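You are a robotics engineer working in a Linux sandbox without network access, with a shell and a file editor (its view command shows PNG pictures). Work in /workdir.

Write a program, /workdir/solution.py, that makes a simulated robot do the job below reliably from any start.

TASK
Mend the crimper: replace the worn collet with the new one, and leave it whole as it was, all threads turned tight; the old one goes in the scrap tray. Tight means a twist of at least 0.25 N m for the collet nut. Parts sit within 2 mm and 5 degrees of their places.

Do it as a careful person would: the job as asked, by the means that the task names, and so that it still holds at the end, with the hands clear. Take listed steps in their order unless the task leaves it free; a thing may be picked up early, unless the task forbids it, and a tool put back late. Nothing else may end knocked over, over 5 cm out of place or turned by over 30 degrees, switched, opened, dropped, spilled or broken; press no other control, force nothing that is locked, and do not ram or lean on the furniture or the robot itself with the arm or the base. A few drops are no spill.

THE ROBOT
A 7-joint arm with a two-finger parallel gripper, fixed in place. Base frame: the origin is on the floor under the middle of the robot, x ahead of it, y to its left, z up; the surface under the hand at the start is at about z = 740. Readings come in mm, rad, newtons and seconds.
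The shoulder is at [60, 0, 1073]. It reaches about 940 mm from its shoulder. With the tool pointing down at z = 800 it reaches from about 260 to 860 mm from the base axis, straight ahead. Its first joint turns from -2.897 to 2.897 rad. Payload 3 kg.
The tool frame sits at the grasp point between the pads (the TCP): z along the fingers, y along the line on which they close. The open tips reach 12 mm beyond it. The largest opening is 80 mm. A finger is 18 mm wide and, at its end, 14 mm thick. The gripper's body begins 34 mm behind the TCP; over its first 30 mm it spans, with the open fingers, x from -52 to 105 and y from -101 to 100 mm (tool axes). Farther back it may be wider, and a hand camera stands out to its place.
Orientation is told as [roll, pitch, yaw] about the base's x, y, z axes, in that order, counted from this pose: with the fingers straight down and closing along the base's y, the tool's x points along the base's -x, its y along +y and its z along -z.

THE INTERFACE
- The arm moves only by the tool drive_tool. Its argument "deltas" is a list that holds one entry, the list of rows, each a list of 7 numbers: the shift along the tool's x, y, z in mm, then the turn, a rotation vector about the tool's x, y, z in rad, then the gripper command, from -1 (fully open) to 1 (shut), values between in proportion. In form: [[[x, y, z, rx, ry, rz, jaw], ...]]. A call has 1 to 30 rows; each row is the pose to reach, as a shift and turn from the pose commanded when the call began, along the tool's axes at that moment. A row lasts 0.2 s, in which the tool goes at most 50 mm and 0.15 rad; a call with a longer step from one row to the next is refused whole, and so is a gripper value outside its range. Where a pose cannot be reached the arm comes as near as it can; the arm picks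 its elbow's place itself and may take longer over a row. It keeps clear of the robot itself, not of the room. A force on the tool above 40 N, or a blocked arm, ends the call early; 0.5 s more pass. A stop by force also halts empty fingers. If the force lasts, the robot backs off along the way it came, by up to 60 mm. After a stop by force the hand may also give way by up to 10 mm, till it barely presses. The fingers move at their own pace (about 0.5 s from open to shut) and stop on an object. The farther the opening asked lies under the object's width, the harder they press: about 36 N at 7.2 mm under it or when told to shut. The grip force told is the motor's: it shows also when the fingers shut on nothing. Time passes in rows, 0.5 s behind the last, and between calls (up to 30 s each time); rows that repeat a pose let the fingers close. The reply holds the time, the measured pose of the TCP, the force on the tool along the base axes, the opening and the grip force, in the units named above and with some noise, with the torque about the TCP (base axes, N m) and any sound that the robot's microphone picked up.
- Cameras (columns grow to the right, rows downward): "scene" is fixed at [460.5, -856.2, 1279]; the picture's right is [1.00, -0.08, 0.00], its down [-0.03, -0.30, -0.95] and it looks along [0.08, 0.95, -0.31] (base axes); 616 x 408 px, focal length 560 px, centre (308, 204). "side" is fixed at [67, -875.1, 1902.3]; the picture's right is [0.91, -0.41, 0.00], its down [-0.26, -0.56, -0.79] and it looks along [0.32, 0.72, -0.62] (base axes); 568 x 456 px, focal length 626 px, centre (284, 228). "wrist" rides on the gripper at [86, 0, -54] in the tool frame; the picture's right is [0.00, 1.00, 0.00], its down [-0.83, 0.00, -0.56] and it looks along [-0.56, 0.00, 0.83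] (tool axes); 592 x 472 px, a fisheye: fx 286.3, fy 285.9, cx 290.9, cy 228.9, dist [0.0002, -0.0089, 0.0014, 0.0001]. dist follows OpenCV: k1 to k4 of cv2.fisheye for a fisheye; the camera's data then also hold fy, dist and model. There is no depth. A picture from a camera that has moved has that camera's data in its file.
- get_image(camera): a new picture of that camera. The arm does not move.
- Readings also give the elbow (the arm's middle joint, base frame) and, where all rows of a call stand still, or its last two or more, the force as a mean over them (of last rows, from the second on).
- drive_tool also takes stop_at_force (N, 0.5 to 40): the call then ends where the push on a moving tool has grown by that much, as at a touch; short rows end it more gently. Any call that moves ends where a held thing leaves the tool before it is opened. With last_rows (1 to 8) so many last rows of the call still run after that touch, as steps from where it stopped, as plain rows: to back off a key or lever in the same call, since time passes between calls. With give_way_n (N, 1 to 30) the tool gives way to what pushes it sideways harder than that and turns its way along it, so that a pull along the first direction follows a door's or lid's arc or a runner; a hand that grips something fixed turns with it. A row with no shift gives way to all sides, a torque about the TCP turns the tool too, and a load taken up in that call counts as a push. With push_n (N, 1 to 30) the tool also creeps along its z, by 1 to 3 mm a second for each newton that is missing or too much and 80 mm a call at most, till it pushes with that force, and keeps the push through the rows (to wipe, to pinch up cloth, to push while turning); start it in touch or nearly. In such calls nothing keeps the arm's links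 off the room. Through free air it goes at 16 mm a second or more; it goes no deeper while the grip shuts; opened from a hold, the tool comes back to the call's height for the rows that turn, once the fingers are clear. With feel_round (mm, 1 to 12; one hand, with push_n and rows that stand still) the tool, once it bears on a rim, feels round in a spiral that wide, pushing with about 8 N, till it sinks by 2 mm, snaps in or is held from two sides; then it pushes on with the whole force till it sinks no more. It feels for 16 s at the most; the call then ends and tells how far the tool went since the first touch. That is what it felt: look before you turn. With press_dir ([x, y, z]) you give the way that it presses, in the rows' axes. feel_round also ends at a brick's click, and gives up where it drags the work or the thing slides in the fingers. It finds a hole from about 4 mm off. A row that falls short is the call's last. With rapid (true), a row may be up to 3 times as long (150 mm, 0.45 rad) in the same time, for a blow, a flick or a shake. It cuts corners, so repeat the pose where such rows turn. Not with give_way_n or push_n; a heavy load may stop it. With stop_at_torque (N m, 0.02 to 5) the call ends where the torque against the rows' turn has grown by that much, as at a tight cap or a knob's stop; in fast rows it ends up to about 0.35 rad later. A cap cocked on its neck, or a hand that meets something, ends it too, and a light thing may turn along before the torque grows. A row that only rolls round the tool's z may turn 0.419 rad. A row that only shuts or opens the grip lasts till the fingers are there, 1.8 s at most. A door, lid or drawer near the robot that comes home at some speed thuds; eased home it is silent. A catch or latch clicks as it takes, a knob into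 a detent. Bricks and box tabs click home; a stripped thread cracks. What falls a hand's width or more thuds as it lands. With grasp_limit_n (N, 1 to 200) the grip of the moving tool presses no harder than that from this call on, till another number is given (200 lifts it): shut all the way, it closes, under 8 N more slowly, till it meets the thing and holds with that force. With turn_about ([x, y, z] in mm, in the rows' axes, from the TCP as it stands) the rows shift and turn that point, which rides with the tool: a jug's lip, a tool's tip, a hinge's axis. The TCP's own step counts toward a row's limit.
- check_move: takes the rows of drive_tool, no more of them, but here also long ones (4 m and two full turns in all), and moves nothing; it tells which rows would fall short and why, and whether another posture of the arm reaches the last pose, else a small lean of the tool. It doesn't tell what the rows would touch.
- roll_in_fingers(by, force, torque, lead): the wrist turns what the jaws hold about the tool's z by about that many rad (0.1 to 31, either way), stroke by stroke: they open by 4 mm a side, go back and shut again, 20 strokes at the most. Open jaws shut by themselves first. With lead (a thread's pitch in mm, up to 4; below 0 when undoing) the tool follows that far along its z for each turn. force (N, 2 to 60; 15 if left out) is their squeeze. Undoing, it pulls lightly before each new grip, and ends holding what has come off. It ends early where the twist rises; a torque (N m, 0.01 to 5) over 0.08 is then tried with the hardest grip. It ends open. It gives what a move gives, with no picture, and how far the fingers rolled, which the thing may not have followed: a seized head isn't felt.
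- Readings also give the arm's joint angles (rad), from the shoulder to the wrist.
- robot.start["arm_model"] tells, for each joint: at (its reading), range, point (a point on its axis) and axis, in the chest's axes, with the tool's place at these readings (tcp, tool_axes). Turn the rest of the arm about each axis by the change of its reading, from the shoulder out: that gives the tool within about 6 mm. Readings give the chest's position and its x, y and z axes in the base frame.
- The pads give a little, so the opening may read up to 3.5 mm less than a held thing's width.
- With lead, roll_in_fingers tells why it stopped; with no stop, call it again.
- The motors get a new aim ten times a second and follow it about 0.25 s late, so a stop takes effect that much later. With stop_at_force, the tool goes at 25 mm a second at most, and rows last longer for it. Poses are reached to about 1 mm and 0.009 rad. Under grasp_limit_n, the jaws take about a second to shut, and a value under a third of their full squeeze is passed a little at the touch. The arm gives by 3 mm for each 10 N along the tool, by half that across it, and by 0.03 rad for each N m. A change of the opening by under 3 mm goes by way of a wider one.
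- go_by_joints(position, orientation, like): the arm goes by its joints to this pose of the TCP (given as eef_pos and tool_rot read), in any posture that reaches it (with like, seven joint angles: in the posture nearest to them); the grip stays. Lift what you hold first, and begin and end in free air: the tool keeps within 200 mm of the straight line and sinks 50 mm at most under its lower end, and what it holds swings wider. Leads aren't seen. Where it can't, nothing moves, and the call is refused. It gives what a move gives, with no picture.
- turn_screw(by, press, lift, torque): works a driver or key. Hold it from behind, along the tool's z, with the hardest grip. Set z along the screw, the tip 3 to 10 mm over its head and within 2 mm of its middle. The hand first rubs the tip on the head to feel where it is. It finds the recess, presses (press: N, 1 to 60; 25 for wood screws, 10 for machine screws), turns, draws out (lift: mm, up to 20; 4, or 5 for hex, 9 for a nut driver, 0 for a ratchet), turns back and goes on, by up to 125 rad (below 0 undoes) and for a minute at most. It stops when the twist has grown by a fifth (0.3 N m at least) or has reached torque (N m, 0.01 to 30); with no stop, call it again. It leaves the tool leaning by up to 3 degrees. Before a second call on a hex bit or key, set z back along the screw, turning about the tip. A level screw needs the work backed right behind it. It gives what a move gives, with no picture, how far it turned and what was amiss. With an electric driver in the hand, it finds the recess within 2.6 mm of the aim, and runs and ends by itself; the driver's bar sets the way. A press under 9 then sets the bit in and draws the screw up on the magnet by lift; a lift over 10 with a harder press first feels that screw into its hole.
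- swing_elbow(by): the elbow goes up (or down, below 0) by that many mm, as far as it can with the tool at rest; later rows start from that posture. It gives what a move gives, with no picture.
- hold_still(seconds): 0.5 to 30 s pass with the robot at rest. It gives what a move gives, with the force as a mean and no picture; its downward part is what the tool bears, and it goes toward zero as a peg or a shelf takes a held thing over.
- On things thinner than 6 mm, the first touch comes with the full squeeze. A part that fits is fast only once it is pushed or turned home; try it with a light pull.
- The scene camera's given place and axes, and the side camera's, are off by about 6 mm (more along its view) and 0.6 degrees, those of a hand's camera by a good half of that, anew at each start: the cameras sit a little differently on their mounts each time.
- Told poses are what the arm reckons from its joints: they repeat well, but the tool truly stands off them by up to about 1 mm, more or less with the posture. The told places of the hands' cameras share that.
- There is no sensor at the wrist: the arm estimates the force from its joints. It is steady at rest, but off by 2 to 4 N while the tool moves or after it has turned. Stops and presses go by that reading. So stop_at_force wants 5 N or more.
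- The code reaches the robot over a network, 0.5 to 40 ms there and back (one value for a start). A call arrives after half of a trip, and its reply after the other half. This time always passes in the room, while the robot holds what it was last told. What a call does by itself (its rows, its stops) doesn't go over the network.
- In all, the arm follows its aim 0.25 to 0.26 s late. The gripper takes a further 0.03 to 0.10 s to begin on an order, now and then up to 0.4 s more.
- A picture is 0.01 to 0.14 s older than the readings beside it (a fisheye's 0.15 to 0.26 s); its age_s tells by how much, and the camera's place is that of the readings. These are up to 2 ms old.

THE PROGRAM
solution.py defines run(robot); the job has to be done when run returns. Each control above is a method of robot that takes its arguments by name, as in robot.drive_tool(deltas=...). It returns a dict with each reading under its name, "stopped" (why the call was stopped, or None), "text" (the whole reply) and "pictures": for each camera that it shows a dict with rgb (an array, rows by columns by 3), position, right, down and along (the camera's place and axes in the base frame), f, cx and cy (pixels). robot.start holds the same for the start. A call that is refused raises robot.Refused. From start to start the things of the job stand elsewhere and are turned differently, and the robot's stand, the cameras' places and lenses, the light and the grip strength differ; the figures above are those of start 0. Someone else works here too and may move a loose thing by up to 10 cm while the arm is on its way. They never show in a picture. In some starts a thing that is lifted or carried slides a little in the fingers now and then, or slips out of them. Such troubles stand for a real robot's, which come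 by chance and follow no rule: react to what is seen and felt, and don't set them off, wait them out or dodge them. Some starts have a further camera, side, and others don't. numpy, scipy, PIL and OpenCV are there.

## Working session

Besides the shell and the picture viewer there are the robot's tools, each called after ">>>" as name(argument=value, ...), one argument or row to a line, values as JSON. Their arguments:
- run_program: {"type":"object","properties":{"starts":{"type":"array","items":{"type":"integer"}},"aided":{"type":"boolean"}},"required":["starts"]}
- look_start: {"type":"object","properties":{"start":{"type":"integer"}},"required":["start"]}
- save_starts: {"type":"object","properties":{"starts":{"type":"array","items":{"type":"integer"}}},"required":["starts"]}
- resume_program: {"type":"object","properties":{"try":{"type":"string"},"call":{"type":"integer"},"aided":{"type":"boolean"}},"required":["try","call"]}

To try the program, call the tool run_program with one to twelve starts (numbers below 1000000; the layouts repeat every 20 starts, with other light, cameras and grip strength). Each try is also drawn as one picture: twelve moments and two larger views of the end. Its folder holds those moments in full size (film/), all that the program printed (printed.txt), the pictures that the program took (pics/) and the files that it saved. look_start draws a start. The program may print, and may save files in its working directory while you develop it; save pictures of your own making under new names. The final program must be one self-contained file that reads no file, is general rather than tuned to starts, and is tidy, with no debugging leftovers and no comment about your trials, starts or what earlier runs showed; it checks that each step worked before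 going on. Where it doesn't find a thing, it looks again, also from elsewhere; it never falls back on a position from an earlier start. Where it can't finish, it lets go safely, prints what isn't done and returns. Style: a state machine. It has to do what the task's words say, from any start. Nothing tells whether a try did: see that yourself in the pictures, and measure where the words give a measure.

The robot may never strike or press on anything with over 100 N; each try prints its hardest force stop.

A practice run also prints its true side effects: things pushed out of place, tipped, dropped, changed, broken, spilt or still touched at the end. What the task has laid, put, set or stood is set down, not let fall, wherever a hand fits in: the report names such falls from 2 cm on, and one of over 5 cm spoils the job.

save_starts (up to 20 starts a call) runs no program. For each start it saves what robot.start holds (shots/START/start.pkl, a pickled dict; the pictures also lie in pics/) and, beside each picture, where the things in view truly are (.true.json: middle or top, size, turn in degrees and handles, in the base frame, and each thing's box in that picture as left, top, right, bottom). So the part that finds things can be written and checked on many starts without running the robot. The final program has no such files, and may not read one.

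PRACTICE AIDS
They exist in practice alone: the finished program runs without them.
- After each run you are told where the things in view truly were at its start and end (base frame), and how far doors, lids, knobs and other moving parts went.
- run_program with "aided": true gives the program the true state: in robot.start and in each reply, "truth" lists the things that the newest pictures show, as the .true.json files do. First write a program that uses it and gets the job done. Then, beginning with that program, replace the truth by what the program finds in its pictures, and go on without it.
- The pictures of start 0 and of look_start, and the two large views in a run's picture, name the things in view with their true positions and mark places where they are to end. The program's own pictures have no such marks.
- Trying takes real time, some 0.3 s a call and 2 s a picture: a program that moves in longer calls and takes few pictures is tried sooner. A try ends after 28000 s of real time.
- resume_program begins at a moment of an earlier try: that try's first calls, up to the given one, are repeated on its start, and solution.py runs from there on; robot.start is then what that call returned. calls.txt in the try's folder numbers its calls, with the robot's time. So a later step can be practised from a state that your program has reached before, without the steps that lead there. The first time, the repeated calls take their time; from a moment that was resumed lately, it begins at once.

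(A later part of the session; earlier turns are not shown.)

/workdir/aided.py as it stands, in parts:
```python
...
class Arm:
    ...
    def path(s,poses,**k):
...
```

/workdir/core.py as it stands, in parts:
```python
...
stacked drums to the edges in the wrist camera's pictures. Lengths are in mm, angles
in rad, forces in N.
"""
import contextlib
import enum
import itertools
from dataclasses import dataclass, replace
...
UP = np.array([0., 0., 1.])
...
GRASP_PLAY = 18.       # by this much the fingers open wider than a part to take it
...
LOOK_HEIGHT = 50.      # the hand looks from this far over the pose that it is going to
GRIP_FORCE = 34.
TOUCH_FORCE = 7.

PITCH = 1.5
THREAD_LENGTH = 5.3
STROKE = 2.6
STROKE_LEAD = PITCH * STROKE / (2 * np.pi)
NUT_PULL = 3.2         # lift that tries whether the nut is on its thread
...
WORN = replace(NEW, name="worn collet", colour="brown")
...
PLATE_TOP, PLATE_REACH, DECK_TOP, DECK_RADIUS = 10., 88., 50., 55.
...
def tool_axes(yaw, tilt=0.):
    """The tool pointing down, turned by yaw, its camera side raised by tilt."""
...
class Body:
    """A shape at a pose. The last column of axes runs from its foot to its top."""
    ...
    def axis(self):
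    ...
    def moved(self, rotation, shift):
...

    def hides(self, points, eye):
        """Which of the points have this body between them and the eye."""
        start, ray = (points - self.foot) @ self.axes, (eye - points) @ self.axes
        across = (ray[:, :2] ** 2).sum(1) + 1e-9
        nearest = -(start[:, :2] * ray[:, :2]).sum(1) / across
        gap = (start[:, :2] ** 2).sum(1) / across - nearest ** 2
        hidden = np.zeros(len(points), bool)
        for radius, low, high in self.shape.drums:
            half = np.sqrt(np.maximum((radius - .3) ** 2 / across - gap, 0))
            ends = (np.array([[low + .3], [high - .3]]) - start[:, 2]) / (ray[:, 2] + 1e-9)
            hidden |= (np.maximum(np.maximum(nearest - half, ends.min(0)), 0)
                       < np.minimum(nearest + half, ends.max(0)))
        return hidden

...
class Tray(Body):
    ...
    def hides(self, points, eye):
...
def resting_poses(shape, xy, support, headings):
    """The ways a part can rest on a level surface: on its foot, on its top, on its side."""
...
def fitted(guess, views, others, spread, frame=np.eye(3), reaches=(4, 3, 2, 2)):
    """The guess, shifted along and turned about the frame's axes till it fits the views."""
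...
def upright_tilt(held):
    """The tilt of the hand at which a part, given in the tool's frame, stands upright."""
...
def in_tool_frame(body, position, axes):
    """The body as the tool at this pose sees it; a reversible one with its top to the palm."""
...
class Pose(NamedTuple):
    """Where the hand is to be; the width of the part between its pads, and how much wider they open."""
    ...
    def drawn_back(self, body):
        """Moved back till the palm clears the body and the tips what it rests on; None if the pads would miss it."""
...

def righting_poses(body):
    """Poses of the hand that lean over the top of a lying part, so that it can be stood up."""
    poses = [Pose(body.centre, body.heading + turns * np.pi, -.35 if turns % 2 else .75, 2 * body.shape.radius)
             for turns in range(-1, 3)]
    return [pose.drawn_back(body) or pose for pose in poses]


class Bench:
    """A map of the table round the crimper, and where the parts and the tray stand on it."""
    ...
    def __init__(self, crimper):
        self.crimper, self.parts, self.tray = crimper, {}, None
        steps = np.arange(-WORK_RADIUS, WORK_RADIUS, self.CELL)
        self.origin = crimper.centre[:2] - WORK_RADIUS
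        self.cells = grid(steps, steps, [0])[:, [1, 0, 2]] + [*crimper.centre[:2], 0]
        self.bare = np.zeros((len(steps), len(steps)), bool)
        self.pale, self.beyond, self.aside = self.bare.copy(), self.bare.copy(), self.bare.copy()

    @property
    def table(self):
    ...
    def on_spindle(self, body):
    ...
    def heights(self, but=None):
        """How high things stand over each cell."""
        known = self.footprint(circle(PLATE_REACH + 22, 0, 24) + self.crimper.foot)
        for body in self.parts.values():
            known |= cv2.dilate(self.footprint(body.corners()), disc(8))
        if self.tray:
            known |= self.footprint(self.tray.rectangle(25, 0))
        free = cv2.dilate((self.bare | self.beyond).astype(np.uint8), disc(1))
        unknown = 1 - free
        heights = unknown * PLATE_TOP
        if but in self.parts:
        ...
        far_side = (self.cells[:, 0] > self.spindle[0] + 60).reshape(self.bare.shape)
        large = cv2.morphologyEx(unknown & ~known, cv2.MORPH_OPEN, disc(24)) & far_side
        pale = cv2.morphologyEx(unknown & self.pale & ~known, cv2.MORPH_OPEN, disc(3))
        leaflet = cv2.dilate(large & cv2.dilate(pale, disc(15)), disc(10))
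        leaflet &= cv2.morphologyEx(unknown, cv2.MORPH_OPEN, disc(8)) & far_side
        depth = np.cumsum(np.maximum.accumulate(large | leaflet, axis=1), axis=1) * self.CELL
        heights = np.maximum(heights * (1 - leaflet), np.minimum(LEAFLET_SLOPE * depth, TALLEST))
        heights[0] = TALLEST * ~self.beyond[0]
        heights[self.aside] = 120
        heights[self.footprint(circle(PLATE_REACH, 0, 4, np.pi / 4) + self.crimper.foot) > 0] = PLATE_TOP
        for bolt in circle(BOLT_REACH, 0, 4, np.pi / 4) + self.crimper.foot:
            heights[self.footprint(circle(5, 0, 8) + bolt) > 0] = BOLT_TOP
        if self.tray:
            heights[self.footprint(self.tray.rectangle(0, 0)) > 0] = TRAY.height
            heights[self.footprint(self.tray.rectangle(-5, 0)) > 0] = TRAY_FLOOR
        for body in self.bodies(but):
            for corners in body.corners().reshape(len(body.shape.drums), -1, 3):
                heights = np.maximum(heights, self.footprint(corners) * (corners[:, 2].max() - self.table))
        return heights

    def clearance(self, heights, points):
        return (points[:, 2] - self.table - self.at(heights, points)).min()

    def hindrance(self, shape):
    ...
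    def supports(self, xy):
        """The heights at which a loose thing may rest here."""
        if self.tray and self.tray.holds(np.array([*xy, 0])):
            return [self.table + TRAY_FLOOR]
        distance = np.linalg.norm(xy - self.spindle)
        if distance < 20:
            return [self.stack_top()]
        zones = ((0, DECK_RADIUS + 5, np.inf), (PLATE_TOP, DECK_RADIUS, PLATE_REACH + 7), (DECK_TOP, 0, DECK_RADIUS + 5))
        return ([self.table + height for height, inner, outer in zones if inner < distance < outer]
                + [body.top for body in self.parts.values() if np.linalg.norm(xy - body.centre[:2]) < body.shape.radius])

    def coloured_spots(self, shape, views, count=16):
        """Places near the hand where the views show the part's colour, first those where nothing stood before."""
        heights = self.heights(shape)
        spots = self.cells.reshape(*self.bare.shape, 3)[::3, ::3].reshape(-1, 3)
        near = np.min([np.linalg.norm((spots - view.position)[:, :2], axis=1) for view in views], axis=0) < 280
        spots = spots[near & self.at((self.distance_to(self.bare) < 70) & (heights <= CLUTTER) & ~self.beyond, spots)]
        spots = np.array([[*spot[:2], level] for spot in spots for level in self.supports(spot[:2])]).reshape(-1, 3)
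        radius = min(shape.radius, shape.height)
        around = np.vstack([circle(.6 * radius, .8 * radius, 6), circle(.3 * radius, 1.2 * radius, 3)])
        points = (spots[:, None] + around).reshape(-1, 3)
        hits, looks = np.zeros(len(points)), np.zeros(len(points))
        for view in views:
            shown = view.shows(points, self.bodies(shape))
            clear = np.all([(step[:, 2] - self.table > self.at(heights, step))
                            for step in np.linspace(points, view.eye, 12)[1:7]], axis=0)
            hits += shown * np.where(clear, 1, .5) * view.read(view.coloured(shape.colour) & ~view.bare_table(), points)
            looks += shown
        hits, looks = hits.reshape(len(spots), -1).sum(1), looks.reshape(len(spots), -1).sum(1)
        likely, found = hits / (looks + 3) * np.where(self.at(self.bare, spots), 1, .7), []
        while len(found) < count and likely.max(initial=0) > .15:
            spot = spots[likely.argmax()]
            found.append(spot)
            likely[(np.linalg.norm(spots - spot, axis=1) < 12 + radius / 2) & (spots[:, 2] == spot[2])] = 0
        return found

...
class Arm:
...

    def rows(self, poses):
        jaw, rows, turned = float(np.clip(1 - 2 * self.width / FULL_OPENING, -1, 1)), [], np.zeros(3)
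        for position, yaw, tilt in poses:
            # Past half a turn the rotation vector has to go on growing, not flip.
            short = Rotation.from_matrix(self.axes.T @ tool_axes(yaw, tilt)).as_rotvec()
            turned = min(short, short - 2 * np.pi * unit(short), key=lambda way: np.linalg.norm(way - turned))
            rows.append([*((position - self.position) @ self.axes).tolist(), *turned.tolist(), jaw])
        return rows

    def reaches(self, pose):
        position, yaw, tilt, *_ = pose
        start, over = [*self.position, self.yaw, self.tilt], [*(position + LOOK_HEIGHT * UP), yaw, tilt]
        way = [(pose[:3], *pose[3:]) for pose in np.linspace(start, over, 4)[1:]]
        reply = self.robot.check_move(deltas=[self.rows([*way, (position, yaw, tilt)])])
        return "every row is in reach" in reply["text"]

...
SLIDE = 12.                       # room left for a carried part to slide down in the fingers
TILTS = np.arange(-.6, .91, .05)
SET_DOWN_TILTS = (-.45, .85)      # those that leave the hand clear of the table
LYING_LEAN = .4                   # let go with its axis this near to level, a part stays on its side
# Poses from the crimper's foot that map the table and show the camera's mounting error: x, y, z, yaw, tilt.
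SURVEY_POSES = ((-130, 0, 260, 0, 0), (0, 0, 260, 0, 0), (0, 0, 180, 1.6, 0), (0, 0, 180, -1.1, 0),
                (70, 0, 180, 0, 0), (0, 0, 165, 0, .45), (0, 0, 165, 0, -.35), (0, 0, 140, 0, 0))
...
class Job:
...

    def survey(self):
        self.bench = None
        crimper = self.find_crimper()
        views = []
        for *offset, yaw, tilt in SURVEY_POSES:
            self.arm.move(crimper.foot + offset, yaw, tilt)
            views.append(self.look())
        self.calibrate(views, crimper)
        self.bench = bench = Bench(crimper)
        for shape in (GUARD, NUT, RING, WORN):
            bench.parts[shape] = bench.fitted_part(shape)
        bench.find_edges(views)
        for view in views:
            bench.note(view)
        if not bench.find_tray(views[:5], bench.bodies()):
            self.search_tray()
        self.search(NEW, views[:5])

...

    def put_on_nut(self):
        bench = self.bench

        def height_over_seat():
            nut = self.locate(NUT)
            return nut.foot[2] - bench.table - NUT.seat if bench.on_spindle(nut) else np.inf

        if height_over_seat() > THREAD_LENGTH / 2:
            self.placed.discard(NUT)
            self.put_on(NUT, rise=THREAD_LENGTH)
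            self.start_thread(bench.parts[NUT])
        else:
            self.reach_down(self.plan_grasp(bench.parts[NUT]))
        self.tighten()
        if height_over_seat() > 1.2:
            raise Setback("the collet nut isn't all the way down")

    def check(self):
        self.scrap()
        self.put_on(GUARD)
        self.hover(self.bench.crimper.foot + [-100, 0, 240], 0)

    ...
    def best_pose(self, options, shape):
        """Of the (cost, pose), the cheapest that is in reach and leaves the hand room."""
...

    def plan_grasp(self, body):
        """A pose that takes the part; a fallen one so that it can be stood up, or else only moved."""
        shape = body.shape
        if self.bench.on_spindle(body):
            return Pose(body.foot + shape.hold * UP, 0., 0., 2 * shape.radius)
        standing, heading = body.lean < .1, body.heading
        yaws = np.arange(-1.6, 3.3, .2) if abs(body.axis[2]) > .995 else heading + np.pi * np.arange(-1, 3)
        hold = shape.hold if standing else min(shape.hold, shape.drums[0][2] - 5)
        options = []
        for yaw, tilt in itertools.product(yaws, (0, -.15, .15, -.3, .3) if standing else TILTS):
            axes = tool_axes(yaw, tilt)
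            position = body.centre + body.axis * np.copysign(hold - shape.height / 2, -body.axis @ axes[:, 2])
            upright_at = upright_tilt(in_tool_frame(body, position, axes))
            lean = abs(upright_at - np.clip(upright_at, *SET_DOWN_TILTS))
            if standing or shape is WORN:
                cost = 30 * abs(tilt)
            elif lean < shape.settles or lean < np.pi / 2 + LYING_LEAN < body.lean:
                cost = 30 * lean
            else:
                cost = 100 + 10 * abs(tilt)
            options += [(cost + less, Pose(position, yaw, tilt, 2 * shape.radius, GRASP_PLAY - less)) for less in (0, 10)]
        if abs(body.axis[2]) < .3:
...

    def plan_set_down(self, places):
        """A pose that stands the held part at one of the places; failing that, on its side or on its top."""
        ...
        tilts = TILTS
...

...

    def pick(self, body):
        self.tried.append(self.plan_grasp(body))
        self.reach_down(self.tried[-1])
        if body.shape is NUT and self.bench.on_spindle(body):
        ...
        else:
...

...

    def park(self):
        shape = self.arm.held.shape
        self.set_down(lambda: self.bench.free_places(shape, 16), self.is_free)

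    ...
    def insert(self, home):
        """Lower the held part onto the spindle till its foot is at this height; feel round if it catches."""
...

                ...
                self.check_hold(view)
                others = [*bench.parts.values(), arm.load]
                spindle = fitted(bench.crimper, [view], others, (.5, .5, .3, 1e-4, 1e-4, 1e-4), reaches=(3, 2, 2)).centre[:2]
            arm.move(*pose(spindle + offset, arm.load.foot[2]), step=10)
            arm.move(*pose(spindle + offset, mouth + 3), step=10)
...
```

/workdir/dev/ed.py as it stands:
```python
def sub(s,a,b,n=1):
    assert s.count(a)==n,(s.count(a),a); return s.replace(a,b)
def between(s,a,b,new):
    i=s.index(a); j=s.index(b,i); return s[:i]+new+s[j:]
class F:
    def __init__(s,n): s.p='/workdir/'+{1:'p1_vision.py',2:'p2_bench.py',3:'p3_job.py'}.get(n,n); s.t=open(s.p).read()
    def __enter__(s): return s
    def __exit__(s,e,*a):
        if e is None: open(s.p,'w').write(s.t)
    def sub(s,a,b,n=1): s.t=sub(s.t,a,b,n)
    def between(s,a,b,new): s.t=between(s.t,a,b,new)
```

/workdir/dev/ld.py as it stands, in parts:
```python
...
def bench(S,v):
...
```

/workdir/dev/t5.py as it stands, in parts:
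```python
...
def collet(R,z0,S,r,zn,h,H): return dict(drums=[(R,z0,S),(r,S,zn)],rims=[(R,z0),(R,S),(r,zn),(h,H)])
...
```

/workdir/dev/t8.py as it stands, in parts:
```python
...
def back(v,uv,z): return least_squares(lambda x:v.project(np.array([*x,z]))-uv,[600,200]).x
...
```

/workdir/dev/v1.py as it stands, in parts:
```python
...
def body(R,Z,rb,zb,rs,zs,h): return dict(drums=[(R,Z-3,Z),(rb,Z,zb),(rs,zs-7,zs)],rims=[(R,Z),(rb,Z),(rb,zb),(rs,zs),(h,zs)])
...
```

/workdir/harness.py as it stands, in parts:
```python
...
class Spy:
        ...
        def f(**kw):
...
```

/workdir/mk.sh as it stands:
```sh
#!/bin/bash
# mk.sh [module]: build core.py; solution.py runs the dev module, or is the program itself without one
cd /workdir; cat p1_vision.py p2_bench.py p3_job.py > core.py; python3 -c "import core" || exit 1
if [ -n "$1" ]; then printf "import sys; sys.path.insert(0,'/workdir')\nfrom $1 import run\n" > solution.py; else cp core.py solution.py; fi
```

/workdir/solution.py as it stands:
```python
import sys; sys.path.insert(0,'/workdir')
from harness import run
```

```bash
cd /workdir && cp core.py dev/core_ctx6a.py && python3 - <<'E'
import sys; sys.path.insert(0,'dev')
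from ed import F
with F(1) as f:
    f.sub('''in rad, forces in N.
"""''','''in rad, forces in N.

The job is a state machine (Job.run). Every step looks before it grips and looks again
afterwards; after a setback the hand is freed and the step begins anew.
"""''')
with F(2) as f:
    f.between("        zones = ((0, DECK_RADIUS + 5","    def coloured_spots",'''        zones = ((0, DECK_RADIUS + 5, np.inf),
                 (PLATE_TOP, DECK_RADIUS, PLATE_REACH + 7),
                 (DECK_TOP, 0, DECK_RADIUS + 5))
        under = [body for body in self.parts.values() if np.linalg.norm(xy - body.centre[:2]) < body.shape.radius]
        return ([self.table + height for height, inner, outer in zones if inner < distance < outer]
                + [body.top for body in under])

''')
    f.sub('''        """How high things stand over each cell."""
        known =''','''        """How high things stand over each cell, leaving out the part of that shape."""
        # What is neither bare table nor a known thing counts as flat if it is narrow, else as clutter.
        known =''')
    f.sub('''        heights[self.aside] = 120
''','''        heights[self.aside] = 120
        # The known things go in by their models.
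''')
    f.sub('''    def clearance(self, heights, points):
''','''    def clearance(self, heights, points):
        """By how much the lowest of the points is above the things under it."""
''')
    f.sub('''    def rows(self, poses):
''','''    def rows(self, poses):
        """The rows of drive_tool for these (position, yaw, tilt)."""
''')
    f.sub('''    def reaches(self, pose):
''','''    def reaches(self, pose):
        """Whether the arm can get from here to this pose, coming from above."""
''')
    f.sub('''        self.pale, self.beyond, self.aside = self.bare.copy(), self.bare.copy(), self.bare.copy()
''','''        self.pale = self.bare.copy()      # at least as light as the table
        self.beyond = self.bare.copy()    # past the table's edges
        self.aside = self.bare.copy()     # far past its ends, where other things may stand
''')
    f.sub('''        self.bare = np.zeros((len(steps), len(steps)), bool)
''','''        self.bare = np.zeros((len(steps), len(steps)), bool)      # seen to be bare table
''')
with F(1) as f:
    f.sub('''    def hides(self, points, eye):
        return np.zeros(len(points), bool)

''','')
with F(3) as f:
    f.between("    def plan_grasp(self, body):","    def plan_set_down(",'''    def plan_grasp(self, body):
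        """A pose that takes the part; a fallen one so that it can be stood up, or else only moved."""
        if self.bench.on_spindle(body):
            return Pose(body.foot + body.shape.hold * UP, 0., 0., 2 * body.shape.radius)
        options = [(cost + 2 * abs(pose.yaw), pose.drawn_back(body))
                   for cost, pose in (*side_grasps(body), *end_grasps(body))]
        return self.best_pose([(cost, pose) for cost, pose in options if pose], body.shape)

''')
    f.sub('''                others = [*bench.parts.values(), arm.load]
                spindle = fitted(bench.crimper, [view], others, (.5, .5, .3, 1e-4, 1e-4, 1e-4), reaches=(3, 2, 2)).centre[:2]
''','''                spindle = fitted(bench.crimper, [view], [*bench.parts.values(), arm.load],
                                 (.5, .5, .3, 1e-4, 1e-4, 1e-4), reaches=(3, 2, 2)).centre[:2]
''')
    f.sub('''TILTS = np.arange(-.6, .91, .05)
SET_DOWN_TILTS = (-.45, .85)      # those that leave the hand clear of the table
LYING_LEAN = .4                   # let go with its axis this near to level, a part stays on its side
''','')
    f.sub('''    def put_on_nut(self):
''','''    def put_on_nut(self):
        """Set the nut on its thread unless it is there, tighten it, and look whether it is down."""
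''')
    f.sub('''    def check(self):
''','''    def check(self):
        """Look at the tray and the guard once more, mend what is amiss, and draw back."""
''')
    f.sub('''    def survey(self):
''','''    def survey(self):
        """Look at the crimper from all round: calibrate the camera, map the table, find tray and new collet."""
''')
    f.sub('''    def pick(self, body):
''','''    def pick(self, body):
        """Grip the part and lift it clear; the nut has to be undone first."""
''')
    f.sub('''    def park(self):
''','''    def park(self):
        """Set the held part down on a free place of the table."""
''')
with F(1) as f:
    f.sub('''GRIP_FORCE = 34.
''','''TILTS = np.arange(-.6, .91, .05)
SET_DOWN_TILTS = (-.45, .85)        # those that leave the hand clear of the table
LYING_LEAN = .4        # let go with its axis this near to level, a part stays on its side
GRIP_FORCE = 34.
''')
    f.sub('''PITCH = 1.5
THREAD_LENGTH = 5.3
STROKE = 2.6
''','''PITCH = 1.5
THREAD_LENGTH = 5.3    # the nut's way from the first turn to its seat
STROKE = 2.6           # turn of the wrist between two grips
''')
with F(2) as f:
    f.sub('''def righting_poses(body):''','''def side_grasps(body):
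    """(cost, pose) of grasps across the part. Those from which it can be stood up come cheapest."""
    shape, standing = body.shape, body.lean < .1
    yaws = np.arange(-1.6, 3.3, .2) if abs(body.axis[2]) > .995 else body.heading + np.pi * np.arange(-1, 3)
    hold = shape.hold if standing else min(shape.hold, shape.drums[0][2] - 5)
    for yaw, tilt in itertools.product(yaws, (0, -.15, .15, -.3, .3) if standing else TILTS):
        axes = tool_axes(yaw, tilt)
        position = body.centre + body.axis * np.copysign(hold - shape.height / 2, -body.axis @ axes[:, 2])
        upright_at = upright_tilt(in_tool_frame(body, position, axes))
        lean = abs(upright_at - np.clip(upright_at, *SET_DOWN_TILTS))
        if standing or shape is WORN:
            cost = 30 * abs(tilt)
        elif lean < shape.settles or lean < np.pi / 2 + LYING_LEAN < body.lean:
            cost = 30 * lean
        else:
            cost = 100 + 10 * abs(tilt)
        for narrower in (0, 10):
            yield cost + narrower, Pose(position, yaw, tilt, 2 * shape.radius, GRASP_PLAY - narrower)


def end_grasps(body):
    """(cost, pose) of grasps by the ends of a lying part, which serve to get it out of a corner."""
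    yaws = body.heading + np.pi * np.arange(-1.5, 2) if abs(body.axis[2]) < .3 else ()
    for yaw, tilt, aside in itertools.product(yaws, TILTS[::2], (-8, -4, 0, 4, 8)):
        cost = (30 if body.shape is WORN else 105) + 10 * abs(tilt) + aside ** 2 / 3
        yield cost, Pose(body.centre + aside * tool_axes(yaw)[:, 0], yaw, tilt, body.shape.height, 14)


def righting_poses(body):''')
E
grep -n "hides" p*_*.py; grep -n "others\b.*tray\|tray.*bodies" p*_*.py | head
```

```text
p1_vision.py:188:    def hides(self, points, eye):
p1_vision.py:218:        shown = ~self.hides(self.to_world(points), eye)
p1_vision.py:331:            shown &= ~body.hides(points, self.eye)
p3_job.py:102:        if not bench.find_tray(views[:5], bench.bodies()):
p3_job.py:289:            bench.find_tray(views, bench.bodies())
```

```bash
cd /workdir && python3 - <<'E'
import sys; sys.path.insert(0,'dev')
from ed import F
with F(1) as f:
    f.between("TIP_REACH = 12.","PITCH = 1.5",'''TIP_REACH = 12.        # finger tips beyond the TCP
PALM_DEPTH = 34.       # gripper body behind the TCP
WRIST_DEPTH = 207.     # and the wrist
FULL_OPENING = 80.
GRASP_PLAY = 18.       # by this much the fingers open wider than a part to take it
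RELEASE_PLAY = 11.     # and by this much to let it go
LOOK_HEIGHT = 50.      # the hand looks from this far over the pose that it is going to
GRIP_FORCE = 34.
TOUCH_FORCE = 7.

TILTS = np.arange(-.6, .91, .05)    # of the hand, for fallen parts
SET_DOWN_TILTS = (-.45, .85)        # those that leave the hand clear of the table
LYING_LEAN = .4                     # let go with its axis this near to level, a part stays on its side

''')
E
./mk.sh harness && python3 - <<'E'
import sys; sys.path.insert(0,'/workdir/dev'); sys.path.insert(0,'/workdir')
import numpy as np, core as N, core_ctx6a as O
def opts(S,shape,k):
    j=S.Job.__new__(S.Job); j.bench=S.Bench(S.Body.standing(S.CRIMPER,np.array([560.,270]),740)); j.best_pose=lambda o,s:o
    b=S.resting_poses(getattr(S,shape),np.array([450.,100]),740,5)[k]
    return np.array([[c,*p.position,*p[1:]] for c,p in j.plan_grasp(b)])
print(all(np.allclose(opts(N,s,k),opts(O,s,k)) for s in ('GUARD','NUT','RING','NEW','WORN') for k in range(5)))
E
awk 'length>120{print FILENAME":"FNR}' core.py; wc -l core.py; grep -n -i "trial\|start [0-9]\|debug\|truth\|open(" core.py; ./mk.sh; cmp core.py solution.py
```

```text
True
1635 core.py
937:    def open(self, play=GRASP_PLAY):
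1125:                arm.open()
1479:        self.arm.open(RELEASE_PLAY)
1581:            arm.open()
1599:            arm.open()
1611:        arm.open()
```

>>> run_program(
  starts=[28,29,30,31,32,33,34,35,36,37,38,39],
  aided=false,
)

```text
start 28: the program ran to its end; ended at 531 s after 334 calls; force stops 1, the hardest at 40 N; side effects: none; picture: runs/052_start28/film.png
truly, at the start (base frame, mm): new collet middle [509.0, -7.0, 759.0], turned -118.0 degrees; collet nut middle [510.0, 170.0, 824.0], turned -90.0 degrees; finger guard middle [510.0, 170.0, 819.0], turned -90.0 degrees; worn collet middle [510.0, 170.0, 820.0], turned -90.0 degrees; scrap top [580.0, 325.0, 744.0], turned -90.0 degrees; leaflet middle [768.0, 84.0, 873.0], turned -85.0 degrees; red plug middle [509.0, -118.0, 746.0], turned -90.0 degrees; scrap tray middle [580.0, 325.0, 755.0], turned -90.0 degrees; red air hose middle [393.0, -160.0, 743.0]; red plug middle [509.0, -202.0, 746.0], turned -90.0 degrees
truly, at the end (base frame, mm): new collet middle [510.0, 170.0, 820.0], turned -119.0 degrees; collet nut middle [510.0, 170.0, 824.0], turned 21.0 degrees; finger guard middle [510.0, 170.0, 819.0], turned -90.0 degrees; worn collet middle [580.0, 325.0, 763.0], turned -90.0 degrees; scrap top [580.0, 325.0, 744.0], turned -90.0 degrees; scrap tray middle [580.0, 325.0, 755.0], turned -90.0 degrees; red plug middle [509.0, -118.0, 746.0], turned -90.0 degrees; leaflet middle [768.0, 84.0, 873.0], turned -85.0 degrees; red air hose middle [393.0, -160.0, 743.0]; red plug middle [509.0, -202.0, 746.0], turned -90.0 degrees
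Done: find the crimper, the tray and the new collet
Done: take off the finger guard
Done: take off the collet nut
Done: take off the thrust ring
Done: put the worn collet in the scrap tray
Done: fit the new collet
Done: fit the thrust ring
Twist on the collet nut: 0.43 N m
Done: screw the collet nut on and tighten it
Done: fit the finger guard
Done: check the finished job

start 29: the program ran to its end; ended at 588 s after 355 calls; force stops 0; side effects: none; picture: runs/052_start29/film.png
truly, at the start (base frame, mm): new collet middle [681.0, 278.0, 759.0], turned 56.0 degrees; finger guard middle [610.0, 370.0, 819.0], turned -90.0 degrees; worn collet middle [610.0, 370.0, 820.0], turned -90.0 degrees; scrap top [680.0, 525.0, 744.0], turned -90.0 degrees; red air hose middle [493.0, 40.0, 743.0]; red plug middle [609.0, 82.0, 746.0], turned -90.0 degrees; red plug middle [609.0, -2.0, 746.0], turned -90.0 degrees
truly, at the end (base frame, mm): new collet middle [610.0, 370.0, 820.0], turned 56.0 degrees; collet nut middle [610.0, 370.0, 824.0], turned 6.0 degrees; finger guard middle [610.0, 370.0, 819.0], turned -90.0 degrees; worn collet middle [683.0, 528.0, 763.0], turned -67.0 degrees; scrap top [680.0, 525.0, 744.0], turned -90.0 degrees; scrap tray middle [680.0, 525.0, 755.0], turned -90.0 degrees; red plug middle [609.0, 82.0, 746.0], turned -90.0 degrees; leaflet middle [866.0, 271.0, 873.0], turned -88.0 degrees; red air hose middle [493.0, 40.0, 743.0]; red plug middle [609.0, -2.0, 746.0], turned -90.0 degrees
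Done: find the crimper, the tray and the new collet
Done: take off the finger guard
Done: take off the collet nut
Done: take off the thrust ring
Done: put the worn collet in the scrap tray
Done: fit the new collet
Done: fit the thrust ring
Twist on the collet nut: 0.46 N m
Done: screw the collet nut on and tighten it
Done: fit the finger guard
Done: check the finished job

start 30: the program ran to its end; ended at 562 s after 333 calls; force stops 0; side effects: none; picture: runs/052_start30/film.png
truly, at the start (base frame, mm): new collet middle [562.0, 57.0, 759.0], turned 16.0 degrees; finger guard middle [560.0, 220.0, 819.0], turned -90.0 degrees; scrap top [630.0, 375.0, 744.0], turned -90.0 degrees
truly, at the end (base frame, mm): new collet middle [560.0, 220.0, 820.0], turned 16.0 degrees; collet nut middle [560.0, 220.0, 824.0], turned 16.0 degrees; finger guard middle [560.0, 220.0, 819.0], turned -90.0 degrees; worn collet middle [629.0, 376.0, 763.0], turned -90.0 degrees; scrap top [631.0, 375.0, 744.0], turned -90.0 degrees; scrap tray middle [631.0, 375.0, 755.0], turned -90.0 degrees; red plug middle [559.0, -68.0, 746.0], turned -90.0 degrees; red air hose middle [443.0, -110.0, 743.0]; leaflet middle [874.0, 214.0, 873.0], turned -81.0 degrees; red plug middle [559.0, -152.0, 746.0], turned -90.0 degrees
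Done: find the crimper, the tray and the new collet
Done: take off the finger guard
Done: take off the collet nut
Done: take off the thrust ring
Done: put the worn collet in the scrap tray
Done: fit the new collet
Done: fit the thrust ring
Twist on the collet nut: 0.54 N m
Done: screw the collet nut on and tighten it
Done: fit the finger guard
Done: check the finished job

start 31: the program ran to its end; ended at 560 s after 334 calls; force stops 0; side effects: none; picture: runs/052_start31/film.png
truly, at the start (base frame, mm): new collet middle [649.0, 114.0, 759.0], turned -52.0 degrees; collet nut middle [510.0, 220.0, 824.0], turned -90.0 degrees; finger guard middle [510.0, 220.0, 819.0], turned -90.0 degrees; worn collet middle [510.0, 220.0, 820.0], turned -90.0 degrees; scrap top [580.0, 375.0, 744.0], turned -90.0 degrees
truly, at the end (base frame, mm): new collet middle [510.0, 220.0, 820.0], turned -52.0 degrees; collet nut middle [510.0, 220.0, 824.0], turned 18.0 degrees; finger guard middle [510.0, 220.0, 819.0], turned -90.0 degrees; worn collet middle [579.0, 376.0, 763.0], turned -90.0 degrees; scrap top [580.0, 375.0, 744.0], turned -90.0 degrees; scrap tray middle [580.0, 375.0, 755.0], turned -90.0 degrees; red plug middle [509.0, -68.0, 746.0], turned -90.0 degrees; leaflet middle [786.0, 144.0, 873.0], turned -92.0 degrees; red air hose middle [393.0, -110.0, 743.0]; red plug middle [509.0, -152.0, 746.0], turned -90.0 degrees
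Done: find the crimper, the tray and the new collet
Done: take off the finger guard
Done: take off the collet nut
Done: take off the thrust ring
Done: put the worn collet in the scrap tray
Done: fit the new collet
Done: fit the thrust ring
Twist on the collet nut: 0.43 N m
Done: screw the collet nut on and tighten it
Done: fit the finger guard
Done: check the finished job

start 32: the program ran to its end; ended at 814 s after 537 calls; force stops 0; side effects: ch ring on the floor; picture: runs/052_start32/film.png
truly, at the start (base frame, mm): new collet middle [697.0, 66.0, 759.0], turned 153.0 degrees; collet nut middle [610.0, 270.0, 824.0], turned -90.0 degrees; finger guard middle [610.0, 270.0, 819.0], turned -90.0 degrees; worn collet middle [610.0, 270.0, 820.0], turned -90.0 degrees; scrap top [680.0, 425.0, 744.0], turned -90.0 degrees; red air hose middle [493.0, -60.0, 743.0]; red plug middle [609.0, -18.0, 746.0], turned -90.0 degrees; red plug middle [609.0, -102.0, 746.0], turned -90.0 degrees
truly, at the end (base frame, mm): new collet middle [697.0, 66.0, 759.0], turned 153.0 degrees; collet nut middle [497.0, 380.0, 756.0], turned -128.0 degrees; finger guard middle [607.0, 123.0, 769.0], turned -90.0 degrees; worn collet middle [610.0, 270.0, 820.0], turned -90.0 degrees; scrap top [680.0, 425.0, 744.0], turned -90.0 degrees; scrap tray middle [680.0, 425.0, 755.0], turned -90.0 degrees
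Done: find the crimper, the tray and the new collet
Done: take off the finger guard
Setback (take off the collet nut): the collet nut slipped out of the fingers
Done: take off the collet nut
Setback (take off the thrust ring): the thrust ring slipped out of the fingers
Setback (take off the thrust ring): the thrust ring wasn't found
Setback (take off the thrust ring): the thrust ring wasn't found
Setback (take off the thrust ring): the thrust ring wasn't found
Setback (take off the thrust ring): the thrust ring wasn't found
Setback (take off the thrust ring): the thrust ring wasn't found
Setback (take off the thrust ring): a pose was out of reach
Setback (take off the thrust ring): the thrust ring wasn't found
Not done: take off the thrust ring; put the worn collet in the scrap tray; fit the new collet; fit the thrust ring; screw the collet nut on and tighten it; fit the finger guard; check the finished job

start 33: the program ran to its end; ended at 603 s after 362 calls; force stops 0; side effects: none; picture: runs/052_start33/film.png
truly, at the start (base frame, mm): new collet middle [625.0, 203.0, 759.0], turned -159.0 degrees; collet nut middle [510.0, 270.0, 824.0], turned -90.0 degrees; finger guard middle [510.0, 270.0, 819.0], turned -90.0 degrees; scrap top [580.0, 425.0, 744.0], turned -90.0 degrees; red air hose middle [393.0, -60.0, 743.0]; red plug middle [509.0, -18.0, 746.0], turned -90.0 degrees; red plug middle [509.0, -102.0, 746.0], turned -90.0 degrees; green plug middle [509.0, -158.0, 746.0], turned -90.0 degrees; green air hose middle [393.0, -200.0, 743.0]
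truly, at the end (base frame, mm): new collet middle [510.0, 270.0, 820.0], turned -165.0 degrees; collet nut middle [510.0, 270.0, 824.0], turned 15.0 degrees; finger guard middle [510.0, 270.0, 819.0], turned -90.0 degrees; worn collet middle [580.0, 426.0, 763.0], turned -90.0 degrees; scrap top [580.0, 425.0, 744.0], turned -90.0 degrees; scrap tray middle [580.0, 425.0, 755.0], turned -90.0 degrees; red plug middle [509.0, -18.0, 746.0], turned -90.0 degrees; red air hose middle [393.0, -60.0, 743.0]; leaflet middle [785.0, 170.0, 873.0], turned -89.0 degrees
Done: find the crimper, the tray and the new collet
Done: take off the finger guard
Done: take off the collet nut
Done: take off the thrust ring
Done: put the worn collet in the scrap tray
Done: fit the new collet
Done: fit the thrust ring
Setback (screw the collet nut on and tighten it): the collet nut slipped out of the fingers
Twist on the collet nut: 0.43 N m
Done: screw the collet nut on and tighten it
Done: fit the finger guard
Done: check the finished job

start 34: the program ran to its end; ended at 697 s after 402 calls; force stops 0; side effects: none; picture: runs/052_start34/film.png
truly, at the start (base frame, mm): new collet middle [617.0, 375.0, 759.0], turned -49.0 degrees; collet nut middle [510.0, 320.0, 824.0], turned -90.0 degrees; finger guard middle [510.0, 320.0, 819.0], turned -90.0 degrees; worn collet middle [510.0, 320.0, 820.0], turned -90.0 degrees; scrap top [580.0, 475.0, 744.0], turned -90.0 degrees; red plug middle [509.0, 32.0, 746.0], turned -90.0 degrees; red air hose middle [393.0, -10.0, 743.0]; red plug middle [509.0, -52.0, 746.0], turned -90.0 degrees
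truly, at the end (base frame, mm): new collet middle [510.0, 320.0, 820.0], turned -71.0 degrees; collet nut middle [510.0, 320.0, 824.0], turned 7.0 degrees; finger guard middle [510.0, 320.0, 819.0], turned -90.0 degrees; worn collet middle [579.0, 477.0, 763.0], turned -90.0 degrees; scrap top [580.0, 475.0, 744.0], turned -90.0 degrees; scrap tray middle [580.0, 475.0, 755.0], turned -90.0 degrees; red plug middle [509.0, 32.0, 746.0], turned -90.0 degrees; leaflet middle [792.0, 300.0, 873.0], turned -83.0 degrees; red air hose middle [393.0, -10.0, 743.0]
Done: find the crimper, the tray and the new collet
Done: take off the finger guard
Done: take off the collet nut
Done: take off the thrust ring
Done: put the worn collet in the scrap tray
Setback (fit the new collet): the new collet slipped out of the fingers
Done: fit the new collet
Setback (fit the thrust ring): the thrust ring slipped out of the fingers
Done: fit the thrust ring
Twist on the collet nut: 0.43 N m
Done: screw the collet nut on and tighten it
Done: fit the finger guard
Done: check the finished job

start 35: the program ran to its end; ended at 578 s after 345 calls; force stops 0; side effects: none; picture: runs/052_start35/film.png
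truly, at the start (base frame, mm): new collet middle [725.0, 127.0, 759.0], turned -105.0 degrees; collet nut middle [610.0, 170.0, 824.0], turned -90.0 degrees; finger guard middle [610.0, 170.0, 819.0], turned -90.0 degrees; scrap top [680.0, 325.0, 744.0], turned -90.0 degrees; red air hose middle [493.0, -160.0, 743.0]; red plug middle [609.0, -118.0, 746.0], turned -90.0 degrees; red plug middle [609.0, -202.0, 746.0], turned -90.0 degrees; green air hose middle [493.0, -300.0, 743.0]; green plug middle [609.0, -258.0, 746.0], turned -90.0 degrees; green plug middle [609.0, -342.0, 746.0], turned -90.0 degrees
truly, at the end (base frame, mm): new collet middle [610.0, 170.0, 820.0], turned -115.0 degrees; collet nut middle [610.0, 170.0, 824.0], turned 20.0 degrees; finger guard middle [610.0, 170.0, 819.0], turned -90.0 degrees; worn collet middle [679.0, 326.0, 763.0], turned -90.0 degrees; scrap top [680.0, 325.0, 744.0], turned -90.0 degrees; scrap tray middle [680.0, 325.0, 755.0], turned -90.0 degrees; red plug middle [609.0, -118.0, 746.0], turned -90.0 degrees; leaflet middle [868.0, 129.0, 873.0], turned -92.0 degrees; red air hose middle [493.0, -160.0, 743.0]; red plug middle [609.0, -202.0, 746.0], turned -90.0 degrees
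Done: find the crimper, the tray and the new collet
Done: take off the finger guard
Done: take off the collet nut
Done: take off the thrust ring
Done: put the worn collet in the scrap tray
Done: fit the new collet
Done: fit the thrust ring
Twist on the collet nut: 0.52 N m
Done: screw the collet nut on and tighten it
Done: fit the finger guard
Done: check the finished job

start 36: the program ran to its end; ended at 648 s after 395 calls; force stops 0; side effects: none; picture: runs/052_start36/film.png
truly, at the start (base frame, mm): new collet middle [692.0, 246.0, 759.0], turned 50.0 degrees; collet nut middle [560.0, 220.0, 824.0], turned -90.0 degrees; finger guard middle [560.0, 220.0, 819.0], turned -90.0 degrees; scrap top [630.0, 375.0, 744.0], turned -90.0 degrees; red plug middle [559.0, -68.0, 746.0], turned -90.0 degrees; red air hose middle [443.0, -110.0, 743.0]; red plug middle [559.0, -152.0, 746.0], turned -90.0 degrees
truly, at the end (base frame, mm): new collet middle [560.0, 220.0, 820.0], turned 50.0 degrees; collet nut middle [560.0, 220.0, 824.0], turned 15.0 degrees; finger guard middle [560.0, 220.0, 819.0], turned -90.0 degrees; worn collet middle [629.0, 376.0, 763.0], turned -90.0 degrees; scrap top [630.0, 375.0, 744.0], turned -90.0 degrees; scrap tray middle [630.0, 375.0, 755.0], turned -90.0 degrees; red plug middle [559.0, -68.0, 746.0], turned -90.0 degrees; leaflet middle [828.0, 217.0, 873.0], turned -89.0 degrees; red air hose middle [443.0, -110.0, 743.0]; red plug middle [559.0, -152.0, 746.0], turned -90.0 degrees
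Done: find the crimper, the tray and the new collet
Done: take off the finger guard
Done: take off the collet nut
Done: take off the thrust ring
Done: put the worn collet in the scrap tray
Done: fit the new collet
Setback (fit the thrust ring): the fingers didn't close on the part alone
Setback (fit the thrust ring): the thrust ring slipped out of the fingers
Done: fit the thrust ring
Twist on the collet nut: 0.51 N m
Done: screw the collet nut on and tighten it
Done: fit the finger guard
Done: check the finished job

start 37: the program ran to its end; ended at 587 s after 349 calls; force stops 0; side effects: none; picture: runs/052_start37/film.png
truly, at the start (base frame, mm): new collet middle [491.0, 390.0, 759.0], turned 156.0 degrees; collet nut middle [560.0, 270.0, 824.0], turned -90.0 degrees; finger guard middle [560.0, 270.0, 819.0], turned -90.0 degrees; scrap top [630.0, 425.0, 744.0], turned -90.0 degrees; red plug middle [559.0, -18.0, 746.0], turned -90.0 degrees; red air hose middle [443.0, -60.0, 743.0]; red plug middle [559.0, -102.0, 746.0], turned -90.0 degrees; green plug middle [559.0, -158.0, 746.0], turned -90.0 degrees; green air hose middle [443.0, -200.0, 743.0]; green plug middle [559.0, -242.0, 746.0], turned -90.0 degrees; leaflet middle [834.0, 231.0, 873.0], turned -97.0 degrees
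truly, at the end (base frame, mm): new collet middle [560.0, 270.0, 820.0], turned 167.0 degrees; collet nut middle [560.0, 270.0, 824.0], turned 14.0 degrees; finger guard middle [560.0, 270.0, 819.0], turned -90.0 degrees; worn collet middle [630.0, 426.0, 763.0], turned -90.0 degrees; scrap top [630.0, 425.0, 744.0], turned -90.0 degrees; scrap tray middle [630.0, 425.0, 755.0], turned -90.0 degrees; red plug middle [559.0, -18.0, 746.0], turned -90.0 degrees; leaflet middle [834.0, 231.0, 873.0], turned -97.0 degrees; red air hose middle [443.0, -60.0, 743.0]
Done: find the crimper, the tray and the new collet
Done: take off the finger guard
Done: take off the collet nut
Done: take off the thrust ring
Done: put the worn collet in the scrap tray
Done: fit the new collet
Done: fit the thrust ring
Twist on the collet nut: 0.36 N m
Done: screw the collet nut on and tighten it
Done: fit the finger guard
Done: check the finished job

start 38: the program ran to its end; ended at 561 s after 333 calls; force stops 0; side effects: none; picture: runs/052_start38/film.png
truly, at the start (base frame, mm): new collet middle [498.0, 263.0, 759.0], turned 53.0 degrees; finger guard middle [610.0, 220.0, 819.0], turned -90.0 degrees; scrap top [680.0, 375.0, 744.0], turned -90.0 degrees; red air hose middle [493.0, -110.0, 743.0]; red plug middle [609.0, -68.0, 746.0], turned -90.0 degrees
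truly, at the end (base frame, mm): new collet middle [610.0, 220.0, 820.0], turned 52.0 degrees; collet nut middle [610.0, 220.0, 824.0], turned 16.0 degrees; finger guard middle [610.0, 220.0, 819.0], turned -90.0 degrees; worn collet middle [679.0, 376.0, 763.0], turned -90.0 degrees; scrap top [681.0, 376.0, 744.0], turned -90.0 degrees; scrap tray middle [681.0, 376.0, 755.0], turned -90.0 degrees; red plug middle [609.0, -68.0, 746.0], turned -90.0 degrees; red air hose middle [493.0, -110.0, 743.0]; leaflet middle [913.0, 180.0, 873.0], turned -100.0 degrees; red plug middle [609.0, -152.0, 746.0], turned -90.0 degrees
Done: find the crimper, the tray and the new collet
Done: take off the finger guard
Done: take off the collet nut
Done: take off the thrust ring
Done: put the worn collet in the scrap tray
Done: fit the new collet
Done: fit the thrust ring
Twist on the collet nut: 0.46 N m
Done: screw the collet nut on and tighten it
Done: fit the finger guard
Done: check the finished job

start 39: the program ran to its end; ended at 566 s after 341 calls; force stops 0; side effects: none; picture: runs/052_start39/film.png
truly, at the start (base frame, mm): new collet middle [458.0, 277.0, 759.0], turned -55.0 degrees; collet nut middle [510.0, 170.0, 824.0], turned -90.0 degrees; finger guard middle [510.0, 170.0, 819.0], turned -90.0 degrees; worn collet middle [510.0, 170.0, 820.0], turned -90.0 degrees; scrap top [580.0, 325.0, 744.0], turned -90.0 degrees; scrap tray middle [580.0, 325.0, 755.0], turned -90.0 degrees
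truly, at the end (base frame, mm): new collet middle [510.0, 170.0, 820.0], turned -32.0 degrees; collet nut middle [510.0, 170.0, 824.0], turned 17.0 degrees; finger guard middle [510.0, 170.0, 819.0], turned -90.0 degrees; worn collet middle [582.0, 326.0, 763.0], turned -90.0 degrees; scrap top [580.0, 325.0, 744.0], turned -90.0 degrees; scrap tray middle [580.0, 325.0, 755.0], turned -90.0 degrees; red plug middle [509.0, -118.0, 746.0], turned -90.0 degrees; red air hose middle [393.0, -160.0, 743.0]; leaflet middle [805.0, 106.0, 873.0], turned -99.0 degrees
Done: find the crimper, the tray and the new collet
Done: take off the finger guard
Done: take off the collet nut
Done: take off the thrust ring
Done: put the worn collet in the scrap tray
Done: fit the new collet
Done: fit the thrust ring
Twist on the collet nut: 0.39 N m
Done: screw the collet nut on and tighten it
Done: fit the finger guard
Done: check the finished job
```

```bash
cd /workdir && cmp core.py solution.py && cp solution.py dev/final_a.py && ls runs/052_start32 runs/052_start32/film && ls runs/052_start32/pics | wc -l && ls runs/052_start32/pics | sed -n '40,64p' | tr '\n' ' '
```

```text
runs/052_start32:
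calls.txt
film
film.png
pics
printed.txt
solution.py

runs/052_start32/film:
00_0s.png
01_33s.png
02_66s.png
03_99s.png
04_143s.png
05_205s.png
06_258s.png
07_362s.png
08_499s.png
09_651s.png
10_725s.png
11_814s.png
268
155_wrist.png 158_wrist.json 158_wrist.png 163_wrist.json 163_wrist.png 167_wrist.json 167_wrist.png 181_wrist.json 181_wrist.png 192_wrist.json 192_wrist.png 197_wrist.json 197_wrist.png 210_wrist.json 210_wrist.png 213_wrist.json 213_wrist.png 216_wrist.json 216_wrist.png 220_wrist.json 220_wrist.png 223_wrist.json 223_wrist.png 226_wrist.json 226_wrist.png 
```

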